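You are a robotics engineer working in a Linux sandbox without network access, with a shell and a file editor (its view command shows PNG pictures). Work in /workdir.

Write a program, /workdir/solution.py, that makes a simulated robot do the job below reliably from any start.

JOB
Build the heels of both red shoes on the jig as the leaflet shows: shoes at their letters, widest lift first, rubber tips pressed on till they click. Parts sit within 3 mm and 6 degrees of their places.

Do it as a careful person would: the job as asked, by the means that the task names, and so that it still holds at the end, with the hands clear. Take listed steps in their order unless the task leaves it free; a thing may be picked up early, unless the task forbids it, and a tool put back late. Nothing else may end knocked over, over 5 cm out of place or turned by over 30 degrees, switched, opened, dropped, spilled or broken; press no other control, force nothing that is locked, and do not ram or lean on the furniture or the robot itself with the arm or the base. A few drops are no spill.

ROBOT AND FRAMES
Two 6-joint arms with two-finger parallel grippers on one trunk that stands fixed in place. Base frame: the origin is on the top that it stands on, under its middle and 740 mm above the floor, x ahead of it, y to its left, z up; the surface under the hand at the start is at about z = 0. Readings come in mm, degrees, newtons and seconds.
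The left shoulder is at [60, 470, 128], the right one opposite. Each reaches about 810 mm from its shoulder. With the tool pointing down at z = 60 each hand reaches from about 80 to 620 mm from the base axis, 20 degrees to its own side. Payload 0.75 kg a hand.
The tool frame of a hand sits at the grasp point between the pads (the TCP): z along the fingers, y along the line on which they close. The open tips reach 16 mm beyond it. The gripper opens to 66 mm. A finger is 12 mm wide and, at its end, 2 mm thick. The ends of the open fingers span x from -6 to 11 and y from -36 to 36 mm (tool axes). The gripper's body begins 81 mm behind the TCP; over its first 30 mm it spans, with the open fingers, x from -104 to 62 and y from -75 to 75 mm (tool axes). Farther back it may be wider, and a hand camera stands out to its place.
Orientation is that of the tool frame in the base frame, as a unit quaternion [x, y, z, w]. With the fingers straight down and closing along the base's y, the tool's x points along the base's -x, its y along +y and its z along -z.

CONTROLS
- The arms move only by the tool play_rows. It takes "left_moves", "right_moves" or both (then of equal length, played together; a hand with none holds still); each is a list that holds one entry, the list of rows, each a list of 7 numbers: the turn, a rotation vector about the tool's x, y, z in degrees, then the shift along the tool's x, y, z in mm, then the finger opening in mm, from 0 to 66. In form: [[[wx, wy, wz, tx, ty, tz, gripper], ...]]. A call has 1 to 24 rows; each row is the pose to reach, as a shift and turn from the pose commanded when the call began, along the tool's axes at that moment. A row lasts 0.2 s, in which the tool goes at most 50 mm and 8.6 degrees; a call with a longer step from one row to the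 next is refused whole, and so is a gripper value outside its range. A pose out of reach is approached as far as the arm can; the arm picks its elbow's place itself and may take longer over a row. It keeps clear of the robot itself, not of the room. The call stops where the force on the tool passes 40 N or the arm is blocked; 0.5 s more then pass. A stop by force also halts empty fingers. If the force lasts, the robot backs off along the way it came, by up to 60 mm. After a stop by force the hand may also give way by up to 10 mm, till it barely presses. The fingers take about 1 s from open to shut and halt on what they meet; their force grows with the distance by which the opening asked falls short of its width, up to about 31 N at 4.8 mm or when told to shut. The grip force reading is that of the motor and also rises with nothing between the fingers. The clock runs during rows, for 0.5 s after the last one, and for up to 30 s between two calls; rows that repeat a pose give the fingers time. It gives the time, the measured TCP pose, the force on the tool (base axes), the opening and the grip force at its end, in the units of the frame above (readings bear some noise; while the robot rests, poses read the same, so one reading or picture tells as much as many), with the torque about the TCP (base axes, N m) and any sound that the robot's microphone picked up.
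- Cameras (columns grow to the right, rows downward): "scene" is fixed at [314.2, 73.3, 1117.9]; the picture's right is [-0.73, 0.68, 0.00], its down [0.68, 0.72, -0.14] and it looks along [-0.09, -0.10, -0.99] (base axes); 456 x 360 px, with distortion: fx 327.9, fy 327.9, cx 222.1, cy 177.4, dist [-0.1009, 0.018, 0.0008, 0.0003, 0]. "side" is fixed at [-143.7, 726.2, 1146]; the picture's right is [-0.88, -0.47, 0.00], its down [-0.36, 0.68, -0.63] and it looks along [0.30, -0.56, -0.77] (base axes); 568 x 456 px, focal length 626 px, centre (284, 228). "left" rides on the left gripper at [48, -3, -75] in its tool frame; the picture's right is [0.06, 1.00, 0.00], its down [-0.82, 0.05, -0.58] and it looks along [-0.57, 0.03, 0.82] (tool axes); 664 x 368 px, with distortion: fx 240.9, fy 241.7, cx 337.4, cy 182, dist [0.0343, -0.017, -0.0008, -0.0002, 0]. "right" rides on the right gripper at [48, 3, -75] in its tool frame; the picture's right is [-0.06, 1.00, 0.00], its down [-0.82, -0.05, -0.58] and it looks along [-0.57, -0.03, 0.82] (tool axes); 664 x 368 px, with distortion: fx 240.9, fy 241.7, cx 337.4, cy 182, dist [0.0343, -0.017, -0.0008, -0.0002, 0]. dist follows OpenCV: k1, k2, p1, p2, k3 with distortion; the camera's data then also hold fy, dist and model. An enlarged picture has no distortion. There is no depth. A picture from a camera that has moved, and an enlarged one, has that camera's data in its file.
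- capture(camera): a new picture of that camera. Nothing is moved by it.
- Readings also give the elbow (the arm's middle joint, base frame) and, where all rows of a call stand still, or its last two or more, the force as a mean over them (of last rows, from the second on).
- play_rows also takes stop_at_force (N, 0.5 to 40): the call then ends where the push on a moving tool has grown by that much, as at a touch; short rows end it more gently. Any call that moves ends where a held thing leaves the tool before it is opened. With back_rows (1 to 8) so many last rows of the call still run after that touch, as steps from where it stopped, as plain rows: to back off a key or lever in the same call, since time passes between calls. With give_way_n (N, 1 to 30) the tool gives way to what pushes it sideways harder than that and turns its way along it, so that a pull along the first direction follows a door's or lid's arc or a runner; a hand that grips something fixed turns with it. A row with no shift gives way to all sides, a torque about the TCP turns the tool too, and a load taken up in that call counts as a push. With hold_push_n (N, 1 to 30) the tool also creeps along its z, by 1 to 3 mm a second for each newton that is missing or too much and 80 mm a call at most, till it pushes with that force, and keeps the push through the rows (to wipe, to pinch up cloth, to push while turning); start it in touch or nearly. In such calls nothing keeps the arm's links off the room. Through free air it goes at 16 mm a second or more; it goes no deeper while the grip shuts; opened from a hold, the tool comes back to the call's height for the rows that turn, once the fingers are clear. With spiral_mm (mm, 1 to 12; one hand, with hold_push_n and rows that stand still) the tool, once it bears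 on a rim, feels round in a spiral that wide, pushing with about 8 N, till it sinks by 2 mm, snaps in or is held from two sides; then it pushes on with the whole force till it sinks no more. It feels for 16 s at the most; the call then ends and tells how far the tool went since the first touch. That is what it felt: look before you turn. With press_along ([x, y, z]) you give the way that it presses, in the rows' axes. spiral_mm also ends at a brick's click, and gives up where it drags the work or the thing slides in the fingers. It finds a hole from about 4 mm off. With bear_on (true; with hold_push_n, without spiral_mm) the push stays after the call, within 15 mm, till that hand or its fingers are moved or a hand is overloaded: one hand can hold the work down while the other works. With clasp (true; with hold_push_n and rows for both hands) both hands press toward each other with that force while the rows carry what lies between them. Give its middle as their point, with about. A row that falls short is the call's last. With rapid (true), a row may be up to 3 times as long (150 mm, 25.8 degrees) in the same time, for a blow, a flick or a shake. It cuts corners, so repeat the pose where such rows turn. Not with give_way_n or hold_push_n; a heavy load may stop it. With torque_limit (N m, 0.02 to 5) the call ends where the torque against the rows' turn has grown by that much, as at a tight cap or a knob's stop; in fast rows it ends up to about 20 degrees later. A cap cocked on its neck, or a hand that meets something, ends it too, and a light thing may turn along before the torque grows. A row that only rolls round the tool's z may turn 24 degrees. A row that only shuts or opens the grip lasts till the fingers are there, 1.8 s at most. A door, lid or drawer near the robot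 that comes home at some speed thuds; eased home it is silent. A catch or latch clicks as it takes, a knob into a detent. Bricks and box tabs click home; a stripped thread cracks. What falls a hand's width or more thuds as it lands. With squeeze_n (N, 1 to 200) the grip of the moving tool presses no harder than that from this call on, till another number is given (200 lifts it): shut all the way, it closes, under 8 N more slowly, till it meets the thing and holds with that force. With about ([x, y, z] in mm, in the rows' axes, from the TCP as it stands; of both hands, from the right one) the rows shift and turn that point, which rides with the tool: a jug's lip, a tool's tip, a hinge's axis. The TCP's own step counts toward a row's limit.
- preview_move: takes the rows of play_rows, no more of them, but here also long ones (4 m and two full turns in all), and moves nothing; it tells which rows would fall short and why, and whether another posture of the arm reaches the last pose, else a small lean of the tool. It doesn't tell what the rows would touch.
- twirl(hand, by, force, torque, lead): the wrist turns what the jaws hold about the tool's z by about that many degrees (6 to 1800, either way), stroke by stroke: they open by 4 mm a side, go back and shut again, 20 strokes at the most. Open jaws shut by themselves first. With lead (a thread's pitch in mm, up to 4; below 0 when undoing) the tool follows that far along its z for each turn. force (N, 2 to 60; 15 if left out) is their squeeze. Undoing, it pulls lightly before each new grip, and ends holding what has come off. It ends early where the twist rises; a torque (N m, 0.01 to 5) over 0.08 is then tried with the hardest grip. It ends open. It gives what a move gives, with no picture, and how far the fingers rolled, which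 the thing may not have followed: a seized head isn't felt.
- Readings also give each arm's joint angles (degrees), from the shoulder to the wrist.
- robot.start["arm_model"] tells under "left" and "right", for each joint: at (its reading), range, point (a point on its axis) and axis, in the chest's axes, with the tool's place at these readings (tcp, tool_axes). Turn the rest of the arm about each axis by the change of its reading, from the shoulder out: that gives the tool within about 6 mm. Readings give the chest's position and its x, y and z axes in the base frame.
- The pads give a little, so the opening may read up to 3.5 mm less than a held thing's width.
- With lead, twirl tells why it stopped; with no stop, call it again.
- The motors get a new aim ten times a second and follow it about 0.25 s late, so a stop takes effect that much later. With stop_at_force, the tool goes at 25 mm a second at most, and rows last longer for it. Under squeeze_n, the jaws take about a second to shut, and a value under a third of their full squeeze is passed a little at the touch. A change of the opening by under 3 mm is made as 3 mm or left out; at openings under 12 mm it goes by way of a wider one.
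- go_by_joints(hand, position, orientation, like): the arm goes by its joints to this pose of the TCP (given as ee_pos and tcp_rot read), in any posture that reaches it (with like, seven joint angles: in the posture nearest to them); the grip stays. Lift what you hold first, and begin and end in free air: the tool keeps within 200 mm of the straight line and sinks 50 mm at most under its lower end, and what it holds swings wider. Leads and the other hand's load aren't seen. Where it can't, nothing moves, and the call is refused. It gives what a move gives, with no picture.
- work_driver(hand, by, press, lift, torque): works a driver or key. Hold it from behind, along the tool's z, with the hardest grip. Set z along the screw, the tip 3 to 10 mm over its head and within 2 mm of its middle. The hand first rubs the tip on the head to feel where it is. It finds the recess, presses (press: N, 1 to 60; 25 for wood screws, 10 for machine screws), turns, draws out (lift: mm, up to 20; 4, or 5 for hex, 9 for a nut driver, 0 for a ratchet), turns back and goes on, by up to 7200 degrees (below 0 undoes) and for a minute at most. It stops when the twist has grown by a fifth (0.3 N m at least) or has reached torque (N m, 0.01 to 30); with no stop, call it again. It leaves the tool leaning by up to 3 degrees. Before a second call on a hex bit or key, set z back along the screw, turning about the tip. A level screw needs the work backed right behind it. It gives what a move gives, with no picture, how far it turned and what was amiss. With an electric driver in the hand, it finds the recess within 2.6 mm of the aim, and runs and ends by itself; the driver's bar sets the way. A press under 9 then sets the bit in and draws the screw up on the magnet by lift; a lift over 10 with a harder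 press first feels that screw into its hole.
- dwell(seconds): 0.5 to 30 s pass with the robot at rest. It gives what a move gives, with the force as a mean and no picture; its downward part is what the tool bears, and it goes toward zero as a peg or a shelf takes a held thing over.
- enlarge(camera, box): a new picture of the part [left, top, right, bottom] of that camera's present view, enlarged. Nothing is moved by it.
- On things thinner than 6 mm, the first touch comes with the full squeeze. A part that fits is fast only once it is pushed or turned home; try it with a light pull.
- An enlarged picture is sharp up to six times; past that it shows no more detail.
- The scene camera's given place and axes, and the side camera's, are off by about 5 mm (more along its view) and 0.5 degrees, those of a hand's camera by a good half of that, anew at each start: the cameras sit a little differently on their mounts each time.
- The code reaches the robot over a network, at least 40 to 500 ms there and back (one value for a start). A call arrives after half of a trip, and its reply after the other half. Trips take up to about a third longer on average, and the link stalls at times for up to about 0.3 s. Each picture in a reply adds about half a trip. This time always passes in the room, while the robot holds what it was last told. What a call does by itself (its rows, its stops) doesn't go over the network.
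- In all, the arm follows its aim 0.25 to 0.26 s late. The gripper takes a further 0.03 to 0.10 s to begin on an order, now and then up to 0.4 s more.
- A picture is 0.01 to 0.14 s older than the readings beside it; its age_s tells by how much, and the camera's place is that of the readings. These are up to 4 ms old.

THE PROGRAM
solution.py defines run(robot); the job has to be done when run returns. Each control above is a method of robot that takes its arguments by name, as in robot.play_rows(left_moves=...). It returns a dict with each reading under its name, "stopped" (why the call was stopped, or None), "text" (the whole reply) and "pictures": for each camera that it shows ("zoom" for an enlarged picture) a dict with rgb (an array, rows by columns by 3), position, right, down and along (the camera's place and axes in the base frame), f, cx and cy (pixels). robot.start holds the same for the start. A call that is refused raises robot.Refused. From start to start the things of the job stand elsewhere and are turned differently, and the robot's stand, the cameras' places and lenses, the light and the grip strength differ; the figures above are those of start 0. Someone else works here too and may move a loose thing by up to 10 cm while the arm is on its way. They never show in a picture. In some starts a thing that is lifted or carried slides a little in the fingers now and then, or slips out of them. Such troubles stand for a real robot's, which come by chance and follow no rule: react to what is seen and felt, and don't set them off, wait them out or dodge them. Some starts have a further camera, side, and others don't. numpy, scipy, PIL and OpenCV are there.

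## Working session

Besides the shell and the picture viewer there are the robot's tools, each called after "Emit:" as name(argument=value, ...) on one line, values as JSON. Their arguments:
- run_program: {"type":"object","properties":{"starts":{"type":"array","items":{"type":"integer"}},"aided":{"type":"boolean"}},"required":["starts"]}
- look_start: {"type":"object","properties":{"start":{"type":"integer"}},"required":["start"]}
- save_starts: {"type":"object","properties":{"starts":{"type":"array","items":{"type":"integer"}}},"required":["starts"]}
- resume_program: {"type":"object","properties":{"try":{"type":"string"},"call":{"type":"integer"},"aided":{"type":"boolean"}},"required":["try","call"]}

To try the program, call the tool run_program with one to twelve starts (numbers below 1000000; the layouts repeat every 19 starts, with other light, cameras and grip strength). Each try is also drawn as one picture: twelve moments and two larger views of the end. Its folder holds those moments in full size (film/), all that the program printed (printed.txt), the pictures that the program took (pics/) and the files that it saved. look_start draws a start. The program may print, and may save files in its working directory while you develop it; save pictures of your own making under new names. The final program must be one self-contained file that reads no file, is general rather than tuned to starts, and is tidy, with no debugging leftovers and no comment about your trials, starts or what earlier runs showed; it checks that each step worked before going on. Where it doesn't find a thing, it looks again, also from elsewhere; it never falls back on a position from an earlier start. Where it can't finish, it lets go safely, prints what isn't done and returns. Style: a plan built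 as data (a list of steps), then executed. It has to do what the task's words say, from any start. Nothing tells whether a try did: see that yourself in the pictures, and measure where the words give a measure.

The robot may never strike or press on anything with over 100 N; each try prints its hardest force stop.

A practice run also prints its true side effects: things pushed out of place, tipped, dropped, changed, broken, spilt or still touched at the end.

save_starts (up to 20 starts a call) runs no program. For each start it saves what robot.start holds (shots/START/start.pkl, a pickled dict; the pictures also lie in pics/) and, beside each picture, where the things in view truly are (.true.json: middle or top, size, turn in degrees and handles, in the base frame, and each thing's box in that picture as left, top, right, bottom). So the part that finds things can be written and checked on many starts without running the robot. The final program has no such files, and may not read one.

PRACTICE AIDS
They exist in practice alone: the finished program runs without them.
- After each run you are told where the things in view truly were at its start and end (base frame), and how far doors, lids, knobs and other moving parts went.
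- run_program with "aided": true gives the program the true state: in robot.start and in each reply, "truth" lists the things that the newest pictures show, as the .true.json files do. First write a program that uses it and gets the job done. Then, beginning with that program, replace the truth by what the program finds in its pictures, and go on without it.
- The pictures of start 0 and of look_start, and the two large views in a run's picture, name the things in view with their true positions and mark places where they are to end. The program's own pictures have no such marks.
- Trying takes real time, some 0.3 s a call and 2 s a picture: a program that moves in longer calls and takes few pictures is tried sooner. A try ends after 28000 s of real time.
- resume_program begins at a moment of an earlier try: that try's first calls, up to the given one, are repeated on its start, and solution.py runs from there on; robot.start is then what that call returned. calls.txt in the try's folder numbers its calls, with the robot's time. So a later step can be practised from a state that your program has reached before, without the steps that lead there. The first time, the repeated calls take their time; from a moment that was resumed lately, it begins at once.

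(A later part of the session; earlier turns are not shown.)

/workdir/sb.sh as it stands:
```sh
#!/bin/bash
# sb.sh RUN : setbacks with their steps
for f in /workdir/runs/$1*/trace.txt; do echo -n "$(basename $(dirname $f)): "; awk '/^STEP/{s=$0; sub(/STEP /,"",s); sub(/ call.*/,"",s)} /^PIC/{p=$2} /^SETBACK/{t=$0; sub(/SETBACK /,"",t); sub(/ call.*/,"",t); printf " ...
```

Emit:
run_program(starts=[401,268,287,420,439,458,477,496,283,416,435,454])

```text
start 401: the program ran to its end; ended at 456 s after 195 calls; force stops 0; side effects: none; picture: runs/045_start401/film.png
truly, at the start (base frame, mm): heeling jig middle [330.0, 75.0, 59.0], turned -90.0 degrees; left red shoe middle [314.0, 243.0, 67.0], turned -1.0 degrees; brown heel lift middle [338.0, 357.0, 20.0], turned 0.0 degrees; cream heel lift middle [253.0, 357.0, 20.0], turned 0.0 degrees; orange heel lift middle [423.0, 357.0, 20.0], turned 0.0 degrees; grey heel lift middle [338.0, 439.0, 20.0], turned 0.0 degrees; right red shoe middle [303.0, -77.0, 33.0], turned -147.0 degrees; brown heel lift middle [449.0, -287.0, 20.0], turned -2.0 degrees; cream heel lift middle [364.0, -285.0, 20.0], turned -2.0 degrees; orange heel lift middle [281.0, -200.0, 20.0], turned -2.0 degrees; grey heel lift middle [366.0, -203.0, 20.0], turned -2.0 degrees; rubber heel tip middle [423.0, 439.0, 20.0], turned 0.0 degrees; rubber heel tip middle [279.0, -282.0, 20.0], turned -2.0 degrees; right heel parts board middle [368.0, -191.0, 51.0], turned -92.0 degrees; left heel parts board middle [340.0, 345.0, 51.0], turned -90.0 degrees; leaflet middle [636.0, 131.0, 133.0], turned -93.0 degrees
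truly, at the end (base frame, mm): heeling jig middle [330.0, 75.0, 59.0], turned -90.0 degrees; left red shoe middle [330.0, 128.0, 89.0], turned 0.0 degrees; brown heel lift middle [338.0, 357.0, 20.0], turned 0.0 degrees; cream heel lift middle [253.0, 357.0, 20.0], turned 0.0 degrees; orange heel lift middle [423.0, 357.0, 20.0], turned 0.0 degrees; grey heel lift middle [338.0, 439.0, 20.0], turned 0.0 degrees; right red shoe middle [330.0, 23.0, 89.0], turned 0.0 degrees; brown heel lift middle [449.0, -287.0, 20.0], turned -2.0 degrees; cream heel lift middle [364.0, -285.0, 20.0], turned -2.0 degrees; orange heel lift middle [282.0, -200.0, 20.0], turned -2.0 degrees; grey heel lift middle [367.0, -203.0, 20.0], turned -2.0 degrees; rubber heel tip middle [424.0, 439.0, 20.0], turned 0.0 degrees; rubber heel tip middle [279.0, -282.0, 20.0], turned -2.0 degrees; left heel parts board middle [340.0, 345.0, 51.0], turned -90.0 degrees; right heel parts board middle [369.0, -191.0, 51.0], turned -92.0 degrees; duster middle [264.0, 605.0, 19.0], its own corners [[333.0, 650.0, 1.0], [312.0, 576.0, 18.0], [174.0, 554.0, 1.0], [177.0, 636.0, 11.0]], 24% lying open
Setback at 'set the right shoe on the jig': the right shoe has yet to be taken by its waist
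Setback at 'set the right shoe on the jig': the right shoe is not where it was
Setback at 'set the right shoe on the jig': the right shoe is not where it was
Setback at 'set the right shoe on the jig': the right shoe is not where it was
Setback at 'set the right shoe on the jig': the right shoe does not sit on the jig

start 268: the program ran to its end; ended at 322 s after 136 calls; force stops 0; side effects: none; picture: runs/045_start268/film.png
truly, at the start (base frame, mm): heeling jig middle [330.0, 75.0, 59.0], turned -90.0 degrees; left red shoe middle [314.0, 243.0, 67.0], turned -1.0 degrees; brown heel lift middle [338.0, 357.0, 20.0], turned 0.0 degrees; cream heel lift middle [253.0, 357.0, 20.0], turned 0.0 degrees; orange heel lift middle [423.0, 357.0, 20.0], turned 0.0 degrees; grey heel lift middle [338.0, 439.0, 20.0], turned 0.0 degrees; right red shoe middle [303.0, -77.0, 33.0], turned -147.0 degrees; brown heel lift middle [449.0, -287.0, 20.0], turned -2.0 degrees; cream heel lift middle [364.0, -285.0, 20.0], turned -2.0 degrees; orange heel lift middle [281.0, -200.0, 20.0], turned -2.0 degrees; grey heel lift middle [366.0, -203.0, 20.0], turned -2.0 degrees; rubber heel tip middle [423.0, 439.0, 20.0], turned 0.0 degrees; rubber heel tip middle [279.0, -282.0, 20.0], turned -2.0 degrees; right heel parts board middle [368.0, -191.0, 51.0], turned -92.0 degrees; left heel parts board middle [340.0, 345.0, 51.0], turned -90.0 degrees; leaflet middle [636.0, 131.0, 133.0], turned -93.0 degrees
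truly, at the end (base frame, mm): heeling jig middle [330.0, 75.0, 59.0], turned -90.0 degrees; left red shoe middle [330.0, 128.0, 89.0], turned 0.0 degrees; brown heel lift middle [338.0, 357.0, 20.0], turned 0.0 degrees; cream heel lift middle [253.0, 357.0, 20.0], turned 0.0 degrees; orange heel lift middle [423.0, 357.0, 20.0], turned 0.0 degrees; grey heel lift middle [338.0, 439.0, 20.0], turned 0.0 degrees; right red shoe middle [330.0, 23.0, 89.0], turned 0.0 degrees; brown heel lift middle [449.0, -287.0, 20.0], turned -2.0 degrees; cream heel lift middle [364.0, -285.0, 20.0], turned -2.0 degrees; orange heel lift middle [276.0, -200.0, 20.0], turned -2.0 degrees; grey heel lift middle [366.0, -203.0, 20.0], turned -2.0 degrees; rubber heel tip middle [424.0, 439.0, 20.0], turned 0.0 degrees; rubber heel tip middle [279.0, -282.0, 20.0], turned -2.0 degrees; left heel parts board middle [340.0, 345.0, 51.0], turned -90.0 degrees; right heel parts board middle [368.0, -191.0, 51.0], turned -92.0 degrees; duster middle [264.0, 605.0, 19.0], its own corners [[333.0, 650.0, 1.0], [312.0, 576.0, 18.0], [174.0, 554.0, 1.0], [177.0, 636.0, 11.0]], 24% lying open
Setback at 'set the right shoe on the jig': the right shoe has yet to be taken by its waist

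start 287: the program ran to its end; ended at 393 s after 182 calls; force stops 0; side effects: none; picture: runs/045_start287/film.png
truly, at the start (base frame, mm): heeling jig middle [330.0, 75.0, 59.0], turned -90.0 degrees; left red shoe middle [314.0, 243.0, 67.0], turned -1.0 degrees; brown heel lift middle [338.0, 357.0, 20.0], turned 0.0 degrees; cream heel lift middle [253.0, 357.0, 20.0], turned 0.0 degrees; orange heel lift middle [423.0, 357.0, 20.0], turned 0.0 degrees; grey heel lift middle [339.0, 439.0, 20.0], turned 0.0 degrees; right red shoe middle [303.0, -77.0, 33.0], turned -147.0 degrees; brown heel lift middle [448.0, -288.0, 20.0], turned -2.0 degrees; cream heel lift middle [364.0, -285.0, 20.0], turned -2.0 degrees; orange heel lift middle [281.0, -200.0, 20.0], turned -2.0 degrees; grey heel lift middle [366.0, -203.0, 20.0], turned -2.0 degrees; rubber heel tip middle [424.0, 439.0, 20.0], turned 0.0 degrees; rubber heel tip middle [279.0, -282.0, 20.0], turned -2.0 degrees; right heel parts board middle [368.0, -191.0, 51.0], turned -92.0 degrees; left heel parts board middle [340.0, 345.0, 51.0], turned -90.0 degrees; leaflet middle [636.0, 131.0, 133.0], turned -93.0 degrees
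truly, at the end (base frame, mm): heeling jig middle [330.0, 75.0, 59.0], turned -90.0 degrees; left red shoe middle [330.0, 127.0, 89.0], turned 0.0 degrees; brown heel lift middle [338.0, 357.0, 20.0], turned 0.0 degrees; cream heel lift middle [253.0, 357.0, 20.0], turned 0.0 degrees; orange heel lift middle [423.0, 357.0, 20.0], turned 0.0 degrees; grey heel lift middle [339.0, 439.0, 20.0], turned 0.0 degrees; right red shoe middle [330.0, 23.0, 89.0], turned 0.0 degrees; brown heel lift middle [449.0, -288.0, 20.0], turned -2.0 degrees; cream heel lift middle [364.0, -285.0, 20.0], turned -2.0 degrees; orange heel lift middle [282.0, -200.0, 20.0], turned -2.0 degrees; grey heel lift middle [367.0, -203.0, 20.0], turned -2.0 degrees; rubber heel tip middle [424.0, 439.0, 20.0], turned 0.0 degrees; rubber heel tip middle [279.0, -282.0, 20.0], turned -2.0 degrees; left heel parts board middle [340.0, 345.0, 51.0], turned -90.0 degrees; right heel parts board middle [369.0, -191.0, 51.0], turned -92.0 degrees; duster middle [264.0, 605.0, 19.0], its own corners [[333.0, 650.0, 1.0], [312.0, 576.0, 18.0], [174.0, 554.0, 1.0], [177.0, 636.0, 11.0]], 24% lying open
Setback at 'set the right shoe on the jig': the right shoe is not where it was
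Setback at 'set the right shoe on the jig': the right shoe has yet to be taken by its waist
Setback at 'set the right shoe on the jig': the right shoe does not sit on the jig

start 420: the program ran to its end; ended at 314 s after 126 calls; force stops 0; side effects: none; picture: runs/045_start420/film.png
truly, at the start (base frame, mm): heeling jig middle [330.0, 75.0, 59.0], turned -90.0 degrees; left red shoe middle [314.0, 243.0, 67.0], turned -1.0 degrees; brown heel lift middle [338.0, 357.0, 20.0], turned 0.0 degrees; cream heel lift middle [253.0, 357.0, 20.0], turned 0.0 degrees; orange heel lift middle [423.0, 357.0, 20.0], turned 0.0 degrees; grey heel lift middle [338.0, 439.0, 20.0], turned 0.0 degrees; right red shoe middle [303.0, -77.0, 33.0], turned -147.0 degrees; brown heel lift middle [449.0, -287.0, 20.0], turned -2.0 degrees; cream heel lift middle [364.0, -285.0, 20.0], turned -2.0 degrees; orange heel lift middle [281.0, -200.0, 20.0], turned -2.0 degrees; grey heel lift middle [366.0, -203.0, 20.0], turned -2.0 degrees; rubber heel tip middle [423.0, 439.0, 20.0], turned 0.0 degrees; rubber heel tip middle [279.0, -282.0, 20.0], turned -2.0 degrees; right heel parts board middle [368.0, -191.0, 51.0], turned -92.0 degrees; left heel parts board middle [340.0, 345.0, 51.0], turned -90.0 degrees; leaflet middle [636.0, 131.0, 133.0], turned -93.0 degrees
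truly, at the end (base frame, mm): heeling jig middle [330.0, 75.0, 59.0], turned -90.0 degrees; left red shoe middle [330.0, 128.0, 89.0], turned 1.0 degrees; brown heel lift middle [338.0, 357.0, 20.0], turned 0.0 degrees; cream heel lift middle [253.0, 357.0, 20.0], turned 0.0 degrees; orange heel lift middle [423.0, 357.0, 20.0], turned 0.0 degrees; grey heel lift middle [338.0, 439.0, 20.0], turned 0.0 degrees; right red shoe middle [330.0, 22.0, 89.0], turned 0.0 degrees; brown heel lift middle [449.0, -288.0, 20.0], turned -2.0 degrees; cream heel lift middle [364.0, -285.0, 20.0], turned -2.0 degrees; orange heel lift middle [281.0, -200.0, 20.0], turned -2.0 degrees; grey heel lift middle [366.0, -203.0, 20.0], turned -2.0 degrees; rubber heel tip middle [424.0, 439.0, 20.0], turned 0.0 degrees; rubber heel tip middle [279.0, -282.0, 20.0], turned -2.0 degrees; left heel parts board middle [340.0, 345.0, 51.0], turned -90.0 degrees; right heel parts board middle [368.0, -191.0, 51.0], turned -92.0 degrees; duster middle [264.0, 605.0, 19.0], its own corners [[333.0, 650.0, 1.0], [312.0, 576.0, 18.0], [174.0, 554.0, 1.0], [177.0, 636.0, 11.0]], 24% lying open
Setback at 'set the right shoe on the jig': the right shoe has yet to be taken by its waist

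start 439: the program ran to its end; ended at 303 s after 134 calls; force stops 0; side effects: none; picture: runs/045_start439/film.png
truly, at the start (base frame, mm): heeling jig middle [330.0, 75.0, 59.0], turned -90.0 degrees; left red shoe middle [314.0, 243.0, 67.0], turned -1.0 degrees; brown heel lift middle [338.0, 357.0, 20.0], turned 0.0 degrees; cream heel lift middle [253.0, 357.0, 20.0], turned 0.0 degrees; orange heel lift middle [423.0, 357.0, 20.0], turned 0.0 degrees; grey heel lift middle [338.0, 439.0, 20.0], turned 0.0 degrees; right red shoe middle [303.0, -77.0, 33.0], turned -147.0 degrees; brown heel lift middle [449.0, -287.0, 20.0], turned -2.0 degrees; cream heel lift middle [364.0, -285.0, 20.0], turned -2.0 degrees; orange heel lift middle [281.0, -200.0, 20.0], turned -2.0 degrees; grey heel lift middle [366.0, -203.0, 20.0], turned -2.0 degrees; rubber heel tip middle [423.0, 439.0, 20.0], turned 0.0 degrees; rubber heel tip middle [279.0, -282.0, 20.0], turned -2.0 degrees; right heel parts board middle [368.0, -191.0, 51.0], turned -92.0 degrees; left heel parts board middle [340.0, 345.0, 51.0], turned -90.0 degrees; leaflet middle [636.0, 131.0, 133.0], turned -93.0 degrees
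truly, at the end (base frame, mm): heeling jig middle [330.0, 75.0, 59.0], turned -90.0 degrees; left red shoe middle [330.0, 128.0, 89.0], turned 0.0 degrees; brown heel lift middle [338.0, 357.0, 20.0], turned 0.0 degrees; cream heel lift middle [253.0, 357.0, 20.0], turned 0.0 degrees; orange heel lift middle [423.0, 357.0, 20.0], turned 0.0 degrees; grey heel lift middle [338.0, 439.0, 20.0], turned 0.0 degrees; right red shoe middle [330.0, 22.0, 89.0], turned 0.0 degrees; brown heel lift middle [449.0, -287.0, 20.0], turned -2.0 degrees; cream heel lift middle [364.0, -285.0, 20.0], turned -2.0 degrees; orange heel lift middle [281.0, -200.0, 20.0], turned -2.0 degrees; grey heel lift middle [366.0, -203.0, 20.0], turned -2.0 degrees; rubber heel tip middle [424.0, 439.0, 20.0], turned 0.0 degrees; rubber heel tip middle [279.0, -282.0, 20.0], turned -2.0 degrees; left heel parts board middle [340.0, 345.0, 51.0], turned -90.0 degrees; right heel parts board middle [368.0, -191.0, 51.0], turned -92.0 degrees; duster middle [264.0, 605.0, 19.0], its own corners [[333.0, 650.0, 1.0], [312.0, 576.0, 18.0], [174.0, 554.0, 1.0], [177.0, 636.0, 11.0]], 24% lying open
Setback at 'set the right shoe on the jig': the right shoe has yet to be taken by its waist

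start 458: the program ran to its end; ended at 289 s after 128 calls; force stops 0; side effects: none; picture: runs/045_start458/film.png
truly, at the start (base frame, mm): heeling jig middle [330.0, 75.0, 59.0], turned -90.0 degrees; left red shoe middle [314.0, 243.0, 67.0], turned -1.0 degrees; brown heel lift middle [338.0, 357.0, 20.0], turned 0.0 degrees; cream heel lift middle [253.0, 357.0, 20.0], turned 0.0 degrees; orange heel lift middle [423.0, 357.0, 20.0], turned 0.0 degrees; grey heel lift middle [338.0, 439.0, 20.0], turned 0.0 degrees; right red shoe middle [303.0, -77.0, 33.0], turned -147.0 degrees; brown heel lift middle [449.0, -287.0, 20.0], turned -2.0 degrees; cream heel lift middle [364.0, -285.0, 20.0], turned -2.0 degrees; orange heel lift middle [281.0, -200.0, 20.0], turned -2.0 degrees; grey heel lift middle [366.0, -203.0, 20.0], turned -2.0 degrees; rubber heel tip middle [423.0, 439.0, 20.0], turned 0.0 degrees; rubber heel tip middle [279.0, -282.0, 20.0], turned -2.0 degrees; right heel parts board middle [368.0, -191.0, 51.0], turned -92.0 degrees; left heel parts board middle [340.0, 345.0, 51.0], turned -90.0 degrees; leaflet middle [636.0, 131.0, 133.0], turned -93.0 degrees
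truly, at the end (base frame, mm): heeling jig middle [330.0, 75.0, 59.0], turned -90.0 degrees; left red shoe middle [330.0, 128.0, 89.0], turned 0.0 degrees; brown heel lift middle [338.0, 357.0, 20.0], turned 0.0 degrees; cream heel lift middle [253.0, 357.0, 20.0], turned 0.0 degrees; orange heel lift middle [423.0, 357.0, 20.0], turned 0.0 degrees; grey heel lift middle [338.0, 439.0, 20.0], turned 0.0 degrees; right red shoe middle [330.0, 22.0, 89.0], turned 0.0 degrees; brown heel lift middle [449.0, -287.0, 20.0], turned -2.0 degrees; cream heel lift middle [364.0, -285.0, 20.0], turned -2.0 degrees; orange heel lift middle [281.0, -200.0, 20.0], turned -2.0 degrees; grey heel lift middle [366.0, -203.0, 20.0], turned -2.0 degrees; rubber heel tip middle [424.0, 439.0, 20.0], turned 0.0 degrees; rubber heel tip middle [279.0, -282.0, 20.0], turned -2.0 degrees; left heel parts board middle [340.0, 345.0, 51.0], turned -90.0 degrees; right heel parts board middle [368.0, -191.0, 51.0], turned -92.0 degrees; duster middle [264.0, 605.0, 19.0], its own corners [[333.0, 650.0, 1.0], [312.0, 576.0, 18.0], [174.0, 554.0, 1.0], [177.0, 636.0, 11.0]], 24% lying open
Setback at 'set the right shoe on the jig': the right shoe has yet to be taken by its waist

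start 477: the program ran to its end; ended at 387 s after 179 calls; force stops 0; side effects: none; picture: runs/045_start477/film.png
truly, at the start (base frame, mm): heeling jig middle [330.0, 75.0, 59.0], turned -90.0 degrees; left red shoe middle [314.0, 243.0, 67.0], turned -1.0 degrees; brown heel lift middle [338.0, 357.0, 20.0], turned 0.0 degrees; cream heel lift middle [253.0, 357.0, 20.0], turned 0.0 degrees; orange heel lift middle [423.0, 357.0, 20.0], turned 0.0 degrees; grey heel lift middle [339.0, 439.0, 20.0], turned 0.0 degrees; right red shoe middle [303.0, -77.0, 33.0], turned -147.0 degrees; brown heel lift middle [448.0, -288.0, 20.0], turned -2.0 degrees; cream heel lift middle [364.0, -285.0, 20.0], turned -2.0 degrees; orange heel lift middle [281.0, -200.0, 20.0], turned -2.0 degrees; grey heel lift middle [366.0, -203.0, 20.0], turned -2.0 degrees; rubber heel tip middle [424.0, 439.0, 20.0], turned 0.0 degrees; rubber heel tip middle [279.0, -282.0, 20.0], turned -2.0 degrees; right heel parts board middle [368.0, -191.0, 51.0], turned -92.0 degrees; left heel parts board middle [340.0, 345.0, 51.0], turned -90.0 degrees; leaflet middle [636.0, 131.0, 133.0], turned -93.0 degrees
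truly, at the end (base frame, mm): heeling jig middle [330.0, 75.0, 59.0], turned -90.0 degrees; left red shoe middle [330.0, 128.0, 89.0], turned 1.0 degrees; brown heel lift middle [338.0, 357.0, 20.0], turned 0.0 degrees; cream heel lift middle [253.0, 357.0, 20.0], turned 0.0 degrees; orange heel lift middle [423.0, 357.0, 20.0], turned 0.0 degrees; grey heel lift middle [339.0, 439.0, 20.0], turned 0.0 degrees; right red shoe middle [330.0, 22.0, 89.0], turned 0.0 degrees; brown heel lift middle [449.0, -288.0, 20.0], turned -2.0 degrees; cream heel lift middle [364.0, -285.0, 20.0], turned -2.0 degrees; orange heel lift middle [282.0, -200.0, 20.0], turned -2.0 degrees; grey heel lift middle [367.0, -203.0, 20.0], turned -2.0 degrees; rubber heel tip middle [424.0, 439.0, 20.0], turned 0.0 degrees; rubber heel tip middle [279.0, -282.0, 20.0], turned -2.0 degrees; left heel parts board middle [340.0, 345.0, 51.0], turned -90.0 degrees; right heel parts board middle [368.0, -191.0, 51.0], turned -92.0 degrees; duster middle [264.0, 605.0, 19.0], its own corners [[333.0, 650.0, 1.0], [312.0, 576.0, 18.0], [174.0, 554.0, 1.0], [177.0, 636.0, 11.0]], 24% lying open
Setback at 'set the right shoe on the jig': the right shoe has yet to be taken by its waist
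Setback at 'set the right shoe on the jig': the right shoe did not go on
Setback at 'set the right shoe on the jig': the right shoe does not sit on the jig

start 496: the program ran to its end; ended at 412 s after 160 calls; force stops 0; side effects: none; picture: runs/045_start496/film.png
truly, at the start (base frame, mm): heeling jig middle [330.0, 75.0, 59.0], turned -90.0 degrees; left red shoe middle [314.0, 243.0, 67.0], turned -1.0 degrees; brown heel lift middle [338.0, 357.0, 20.0], turned 0.0 degrees; cream heel lift middle [253.0, 357.0, 20.0], turned 0.0 degrees; orange heel lift middle [423.0, 357.0, 20.0], turned 0.0 degrees; grey heel lift middle [338.0, 439.0, 20.0], turned 0.0 degrees; right red shoe middle [303.0, -77.0, 33.0], turned -147.0 degrees; brown heel lift middle [449.0, -287.0, 20.0], turned -2.0 degrees; cream heel lift middle [364.0, -285.0, 20.0], turned -2.0 degrees; orange heel lift middle [281.0, -200.0, 20.0], turned -2.0 degrees; grey heel lift middle [366.0, -203.0, 20.0], turned -2.0 degrees; rubber heel tip middle [423.0, 439.0, 20.0], turned 0.0 degrees; rubber heel tip middle [279.0, -282.0, 20.0], turned -2.0 degrees; right heel parts board middle [368.0, -191.0, 51.0], turned -92.0 degrees; left heel parts board middle [340.0, 345.0, 51.0], turned -90.0 degrees; leaflet middle [636.0, 131.0, 133.0], turned -93.0 degrees
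truly, at the end (base frame, mm): heeling jig middle [330.0, 75.0, 59.0], turned -90.0 degrees; left red shoe middle [330.0, 128.0, 89.0], turned 0.0 degrees; brown heel lift middle [338.0, 357.0, 20.0], turned 0.0 degrees; cream heel lift middle [253.0, 357.0, 20.0], turned 0.0 degrees; orange heel lift middle [423.0, 357.0, 20.0], turned 0.0 degrees; grey heel lift middle [338.0, 439.0, 20.0], turned 0.0 degrees; right red shoe middle [330.0, 23.0, 89.0], turned 0.0 degrees; brown heel lift middle [449.0, -289.0, 20.0], turned -1.0 degrees; cream heel lift middle [364.0, -287.0, 20.0], turned -1.0 degrees; orange heel lift middle [281.0, -203.0, 20.0], turned -1.0 degrees; grey heel lift middle [366.0, -205.0, 20.0], turned -1.0 degrees; rubber heel tip middle [424.0, 439.0, 20.0], turned 0.0 degrees; rubber heel tip middle [280.0, -285.0, 20.0], turned -1.0 degrees; left heel parts board middle [340.0, 345.0, 51.0], turned -90.0 degrees; right heel parts board middle [368.0, -194.0, 51.0], turned -91.0 degrees; duster middle [264.0, 605.0, 19.0], its own corners [[333.0, 650.0, 1.0], [312.0, 576.0, 18.0], [174.0, 554.0, 1.0], [177.0, 636.0, 11.0]], 24% lying open
Setback at 'set the right shoe on the jig': the right shoe is not in the fingers
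Setback at 'set the right shoe on the jig': the right shoe has yet to be taken by its waist
Setback at 'set the right shoe on the jig': the right shoe did not go on

start 283: the program ran to its end; ended at 287 s after 123 calls; force stops 0; side effects: none; picture: runs/045_start283/film.png
truly, at the start (base frame, mm): heeling jig middle [330.0, -25.0, 59.0], turned -90.0 degrees; left red shoe middle [346.0, 168.0, 73.0], turned 3.0 degrees; brown heel lift middle [339.0, 267.0, 20.0], turned 3.0 degrees; cream heel lift middle [254.0, 262.0, 20.0], turned 3.0 degrees; orange heel lift middle [424.0, 271.0, 20.0], turned 3.0 degrees; grey heel lift middle [335.0, 348.0, 20.0], turned 3.0 degrees; right red shoe middle [257.0, -166.0, 29.0], turned -158.0 degrees; brown heel lift middle [421.0, -403.0, 20.0], turned 1.0 degrees; cream heel lift middle [336.0, -404.0, 20.0], turned 1.0 degrees; orange heel lift middle [250.0, -323.0, 20.0], turned 1.0 degrees; grey heel lift middle [335.0, -322.0, 20.0], turned 1.0 degrees; rubber heel tip middle [420.0, 353.0, 20.0], turned 3.0 degrees; rubber heel tip middle [252.0, -405.0, 20.0], turned 1.0 degrees; right heel parts board middle [337.0, -310.0, 51.0], turned -89.0 degrees; left heel parts board middle [342.0, 255.0, 51.0], turned -87.0 degrees; leaflet middle [611.0, -121.0, 133.0], turned -96.0 degrees
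truly, at the end (base frame, mm): heeling jig middle [330.0, -25.0, 59.0], turned -90.0 degrees; left red shoe middle [330.0, 28.0, 89.0], turned 0.0 degrees; brown heel lift middle [339.0, 267.0, 20.0], turned 3.0 degrees; cream heel lift middle [254.0, 262.0, 20.0], turned 3.0 degrees; orange heel lift middle [424.0, 271.0, 20.0], turned 3.0 degrees; grey heel lift middle [335.0, 349.0, 20.0], turned 3.0 degrees; right red shoe middle [330.0, -78.0, 89.0], turned 0.0 degrees; brown heel lift middle [421.0, -403.0, 20.0], turned 1.0 degrees; cream heel lift middle [336.0, -404.0, 20.0], turned 1.0 degrees; orange heel lift middle [250.0, -323.0, 20.0], turned 1.0 degrees; grey heel lift middle [335.0, -322.0, 20.0], turned 1.0 degrees; rubber heel tip middle [420.0, 353.0, 20.0], turned 3.0 degrees; rubber heel tip middle [252.0, -405.0, 20.0], turned 1.0 degrees; right heel parts board middle [337.0, -310.0, 51.0], turned -89.0 degrees; left heel parts board middle [342.0, 255.0, 51.0], turned -87.0 degrees; duster middle [264.0, 505.0, 19.0], its own corners [[333.0, 550.0, 1.0], [312.0, 476.0, 18.0], [174.0, 454.0, 1.0], [177.0, 536.0, 11.0]], 24% lying open
Setback at 'set the right shoe on the jig': the right shoe has yet to be taken by its waist

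start 416: the program ran to its end; ended at 483 s after 187 calls; force stops 0; side effects: none; picture: runs/045_start416/film.png
truly, at the start (base frame, mm): heeling jig middle [330.0, -25.0, 59.0], turned -90.0 degrees; left red shoe middle [346.0, 168.0, 73.0], turned 3.0 degrees; brown heel lift middle [339.0, 267.0, 20.0], turned 3.0 degrees; cream heel lift middle [254.0, 262.0, 20.0], turned 3.0 degrees; orange heel lift middle [424.0, 271.0, 20.0], turned 3.0 degrees; grey heel lift middle [335.0, 349.0, 20.0], turned 3.0 degrees; right red shoe middle [257.0, -166.0, 29.0], turned -158.0 degrees; brown heel lift middle [421.0, -402.0, 20.0], turned 1.0 degrees; cream heel lift middle [337.0, -404.0, 20.0], turned 1.0 degrees; orange heel lift middle [250.0, -323.0, 20.0], turned 1.0 degrees; grey heel lift middle [335.0, -322.0, 20.0], turned 1.0 degrees; rubber heel tip middle [420.0, 353.0, 20.0], turned 3.0 degrees; rubber heel tip middle [252.0, -405.0, 20.0], turned 1.0 degrees; right heel parts board middle [337.0, -310.0, 51.0], turned -89.0 degrees; left heel parts board middle [341.0, 255.0, 51.0], turned -87.0 degrees; leaflet middle [611.0, -121.0, 133.0], turned -96.0 degrees
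truly, at the end (base frame, mm): heeling jig middle [330.0, -25.0, 59.0], turned -90.0 degrees; left red shoe middle [330.0, 28.0, 89.0], turned 0.0 degrees; brown heel lift middle [339.0, 266.0, 20.0], turned 3.0 degrees; cream heel lift middle [254.0, 261.0, 20.0], turned 3.0 degrees; orange heel lift middle [424.0, 271.0, 20.0], turned 3.0 degrees; grey heel lift middle [335.0, 348.0, 20.0], turned 3.0 degrees; right red shoe middle [330.0, -77.0, 89.0], turned 0.0 degrees; brown heel lift middle [421.0, -402.0, 20.0], turned 1.0 degrees; cream heel lift middle [337.0, -404.0, 20.0], turned 1.0 degrees; orange heel lift middle [250.0, -323.0, 20.0], turned 1.0 degrees; grey heel lift middle [335.0, -322.0, 20.0], turned 1.0 degrees; rubber heel tip middle [420.0, 352.0, 20.0], turned 3.0 degrees; rubber heel tip middle [252.0, -405.0, 20.0], turned 1.0 degrees; right heel parts board middle [337.0, -310.0, 51.0], turned -89.0 degrees; left heel parts board middle [342.0, 254.0, 51.0], turned -87.0 degrees; duster middle [264.0, 505.0, 19.0], its own corners [[333.0, 550.0, 1.0], [312.0, 476.0, 18.0], [174.0, 454.0, 1.0], [177.0, 536.0, 11.0]], 24% lying open
Setback at 'set the right shoe on the jig': the right shoe has yet to be taken by its waist
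Setback at 'set the right shoe on the jig': the right shoe is not where it was
Setback at 'set the right shoe on the jig': the right shoe is not where it was
Setback at 'set the right shoe on the jig': the jig was not where it had been
Setback at 'set the right shoe on the jig': the jig was not where it had been
Setback at 'set the right shoe on the jig': the jig was not where it had been

start 435: the program ran to its end; ended at 309 s after 139 calls; force stops 0; side effects: none; picture: runs/045_start435/film.png
truly, at the start (base frame, mm): heeling jig middle [330.0, -25.0, 59.0], turned -90.0 degrees; left red shoe middle [346.0, 168.0, 73.0], turned 3.0 degrees; brown heel lift middle [339.0, 267.0, 20.0], turned 3.0 degrees; cream heel lift middle [254.0, 262.0, 20.0], turned 3.0 degrees; orange heel lift middle [424.0, 271.0, 20.0], turned 3.0 degrees; grey heel lift middle [335.0, 348.0, 20.0], turned 3.0 degrees; right red shoe middle [257.0, -166.0, 29.0], turned -158.0 degrees; brown heel lift middle [421.0, -403.0, 20.0], turned 1.0 degrees; cream heel lift middle [336.0, -404.0, 20.0], turned 1.0 degrees; orange heel lift middle [250.0, -323.0, 20.0], turned 1.0 degrees; grey heel lift middle [335.0, -322.0, 20.0], turned 1.0 degrees; rubber heel tip middle [420.0, 353.0, 20.0], turned 3.0 degrees; rubber heel tip middle [252.0, -405.0, 20.0], turned 1.0 degrees; right heel parts board middle [337.0, -310.0, 51.0], turned -89.0 degrees; duster middle [264.0, 505.0, 19.0], its own corners [[333.0, 550.0, 1.0], [312.0, 476.0, 18.0], [174.0, 454.0, 1.0], [177.0, 536.0, 11.0]], 24% lying open; lasting pin middle [492.0, 670.0, 26.0], turned -90.0 degrees
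truly, at the end (base frame, mm): heeling jig middle [330.0, -25.0, 59.0], turned -90.0 degrees; left red shoe middle [330.0, 28.0, 89.0], turned 0.0 degrees; brown heel lift middle [339.0, 267.0, 20.0], turned 3.0 degrees; cream heel lift middle [254.0, 262.0, 20.0], turned 3.0 degrees; orange heel lift middle [424.0, 271.0, 20.0], turned 3.0 degrees; grey heel lift middle [335.0, 349.0, 20.0], turned 3.0 degrees; right red shoe middle [330.0, -78.0, 89.0], turned 0.0 degrees; brown heel lift middle [421.0, -403.0, 20.0], turned 1.0 degrees; cream heel lift middle [336.0, -404.0, 20.0], turned 1.0 degrees; orange heel lift middle [250.0, -323.0, 20.0], turned 1.0 degrees; grey heel lift middle [335.0, -322.0, 20.0], turned 1.0 degrees; rubber heel tip middle [420.0, 353.0, 20.0], turned 3.0 degrees; rubber heel tip middle [252.0, -405.0, 20.0], turned 1.0 degrees; right heel parts board middle [337.0, -310.0, 51.0], turned -89.0 degrees; left heel parts board middle [342.0, 255.0, 51.0], turned -87.0 degrees; duster middle [264.0, 505.0, 19.0], its own corners [[333.0, 550.0, 1.0], [312.0, 476.0, 18.0], [174.0, 454.0, 1.0], [177.0, 536.0, 11.0]], 24% lying open
Setback at 'set the right shoe on the jig': the right shoe has yet to be taken by its waist

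start 454: the program ran to its end; ended at 270 s after 125 calls; force stops 0; side effects: none; picture: runs/045_start454/film.png
truly, at the start (base frame, mm): heeling jig middle [330.0, -25.0, 59.0], turned -90.0 degrees; left red shoe middle [346.0, 168.0, 73.0], turned 3.0 degrees; brown heel lift middle [339.0, 267.0, 20.0], turned 3.0 degrees; cream heel lift middle [254.0, 262.0, 20.0], turned 3.0 degrees; orange heel lift middle [424.0, 271.0, 20.0], turned 3.0 degrees; grey heel lift middle [335.0, 349.0, 20.0], turned 3.0 degrees; right red shoe middle [257.0, -166.0, 29.0], turned -158.0 degrees; brown heel lift middle [421.0, -402.0, 20.0], turned 1.0 degrees; cream heel lift middle [337.0, -404.0, 20.0], turned 1.0 degrees; orange heel lift middle [250.0, -323.0, 20.0], turned 1.0 degrees; grey heel lift middle [335.0, -322.0, 20.0], turned 1.0 degrees; rubber heel tip middle [420.0, 353.0, 20.0], turned 3.0 degrees; rubber heel tip middle [252.0, -405.0, 20.0], turned 1.0 degrees; right heel parts board middle [337.0, -310.0, 51.0], turned -89.0 degrees; left heel parts board middle [341.0, 255.0, 51.0], turned -87.0 degrees; leaflet middle [611.0, -121.0, 133.0], turned -96.0 degrees
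truly, at the end (base frame, mm): heeling jig middle [330.0, -25.0, 59.0], turned -90.0 degrees; left red shoe middle [330.0, 28.0, 89.0], turned 0.0 degrees; brown heel lift middle [340.0, 266.0, 20.0], turned 3.0 degrees; cream heel lift middle [255.0, 261.0, 20.0], turned 3.0 degrees; orange heel lift middle [425.0, 271.0, 20.0], turned 3.0 degrees; grey heel lift middle [335.0, 348.0, 20.0], turned 3.0 degrees; right red shoe middle [330.0, -78.0, 89.0], turned 0.0 degrees; brown heel lift middle [421.0, -402.0, 20.0], turned 1.0 degrees; cream heel lift middle [337.0, -404.0, 20.0], turned 1.0 degrees; orange heel lift middle [250.0, -323.0, 20.0], turned 1.0 degrees; grey heel lift middle [335.0, -322.0, 20.0], turned 1.0 degrees; rubber heel tip middle [420.0, 353.0, 20.0], turned 3.0 degrees; rubber heel tip middle [252.0, -405.0, 20.0], turned 1.0 degrees; right heel parts board middle [337.0, -310.0, 51.0], turned -89.0 degrees; left heel parts board middle [342.0, 254.0, 51.0], turned -87.0 degrees; duster middle [264.0, 505.0, 19.0], its own corners [[333.0, 550.0, 1.0], [312.0, 476.0, 18.0], [174.0, 454.0, 1.0], [177.0, 536.0, 11.0]], 24% lying open
Setback at 'set the right shoe on the jig': the right shoe has yet to be taken by its waist
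```

```bash
cd /workdir && ls && wc -l src/*.py && ./sb.sh 045 | head -60
```

```text
__pycache__
ba0.py
ba1.py
both.sh
dbg.py
dev.py
e1.py
e2.py
e3.py
e4.py
e5.py
ed.py
ev.sh
ex1.py
ex2.py
ex3.py
fitfing.py
fitrest.py
fitsole.py
geo.py
lay.py
main.py
mk.py
mont.py
off.py
pics
q.sh
runs
sb.sh
sh.sh
shots
solution.py
src
st.sh
start0
sup.sh
t1.py
t10.py
t11.py
t12.py
t13.py
t14.py
t15.py
t16.py
t17.py
t18.py
t2.py
t20.py
t21.py
t22.py
t23.py
t24.py
t25.py
t26.py
t27.py
t28.py
t29.py
t3.py
t30.py
t31.py
t32.py
t33.py
t34.py
t35.py
t36.py
t37.py
t37b.py
t38.py
t38b.py
t39.py
t4.py
t40.py
t41.py
t42.py
t43.py
t44.py
t45.py
t46.py
t47.py
t48.py
t49.py
t5.py
t50.py
t51.py
t52.py
t53.py
t54.py
t55.py
t56.py
t57.py
t58.py
t59.py
t6.py
t60.py
t60x.py
t61.py
t62.py
t63.py
t64.py
t65.py
t66.py
t67.py
t68.py
t69.py
t7.py
t70.py
t71.py
t72.py
t73.py
t74.py
t75.py
t76.py
t77.py
t78.py
t79.py
t8.py
t80.py
t81.py
t82.py
t83.py
t84.py
t85.py
t86.py
t87.py
t88.py
t89.py
t9.py
t90.py
t91.py
t92.py
t93.py
t94.py
t95.py
t96.py
t97.py
tmp
tp.py
tr.sh
v.py
view.py
z.py
  136 src/a_geometry.py
  241 src/b_shapes.py
  116 src/c_belief.py
  300 src/d_vision.py
  234 src/e_arm.py
  719 src/f_job.py
 1746 total
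045_start268: [set right shoe on jig: right shoe has yet to be taken by its waist @20] hunts failed 0
045_start283: [set right shoe on jig: right shoe has yet to be taken by its waist @20] hunts failed 0
045_start287: [set right shoe on jig: right shoe is not where it was @16] [set right shoe on jig: right shoe has yet to be taken by its waist @23] [set right shoe on jig: right shoe does not sit on jig @38] hunts failed 0
045_start401: [set right shoe on jig: right shoe has yet to be taken by its waist @20] [set right shoe on jig: right shoe is not where it was @23] [set right shoe on jig: right shoe is not where it was @26] [set right shoe on jig: right shoe is not where it was @29] [set right shoe on jig: right shoe does not sit on jig @44] hunts failed 0
045_start416: [set right shoe on jig: right shoe has yet to be taken by its waist @21] [set right shoe on jig: right shoe is not where it was @24] [set right shoe on jig: right shoe is not where it was @27] [set right shoe on jig: jig was not where it had been @38] [set right shoe on jig: jig was not where it had been @43] [set right shoe on jig: jig was not where it had been @48] hunts failed 2
045_start420: [set right shoe on jig: right shoe has yet to be taken by its waist @19] hunts failed 0
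045_start435: [set right shoe on jig: right shoe has yet to be taken by its waist @22] hunts failed 2
045_start439: [set right shoe on jig: right shoe has yet to be taken by its waist @21] hunts failed 0
045_start454: [set right shoe on jig: right shoe has yet to be taken by its waist @21] hunts failed 0
045_start458: [set right shoe on jig: right shoe has yet to be taken by its waist @20] hunts failed 1
045_start477: [set right shoe on jig: right shoe has yet to be taken by its waist @19] [set right shoe on jig: right shoe did not go on @31] [set right shoe on jig: right shoe does not sit on jig @42] hunts failed 0
045_start496: [set right shoe on jig: right shoe is not in fingers @18] [set right shoe on jig: right shoe has yet to be taken by its waist @24] [set right shoe on jig: right shoe did not go on @36] hunts failed 0
```

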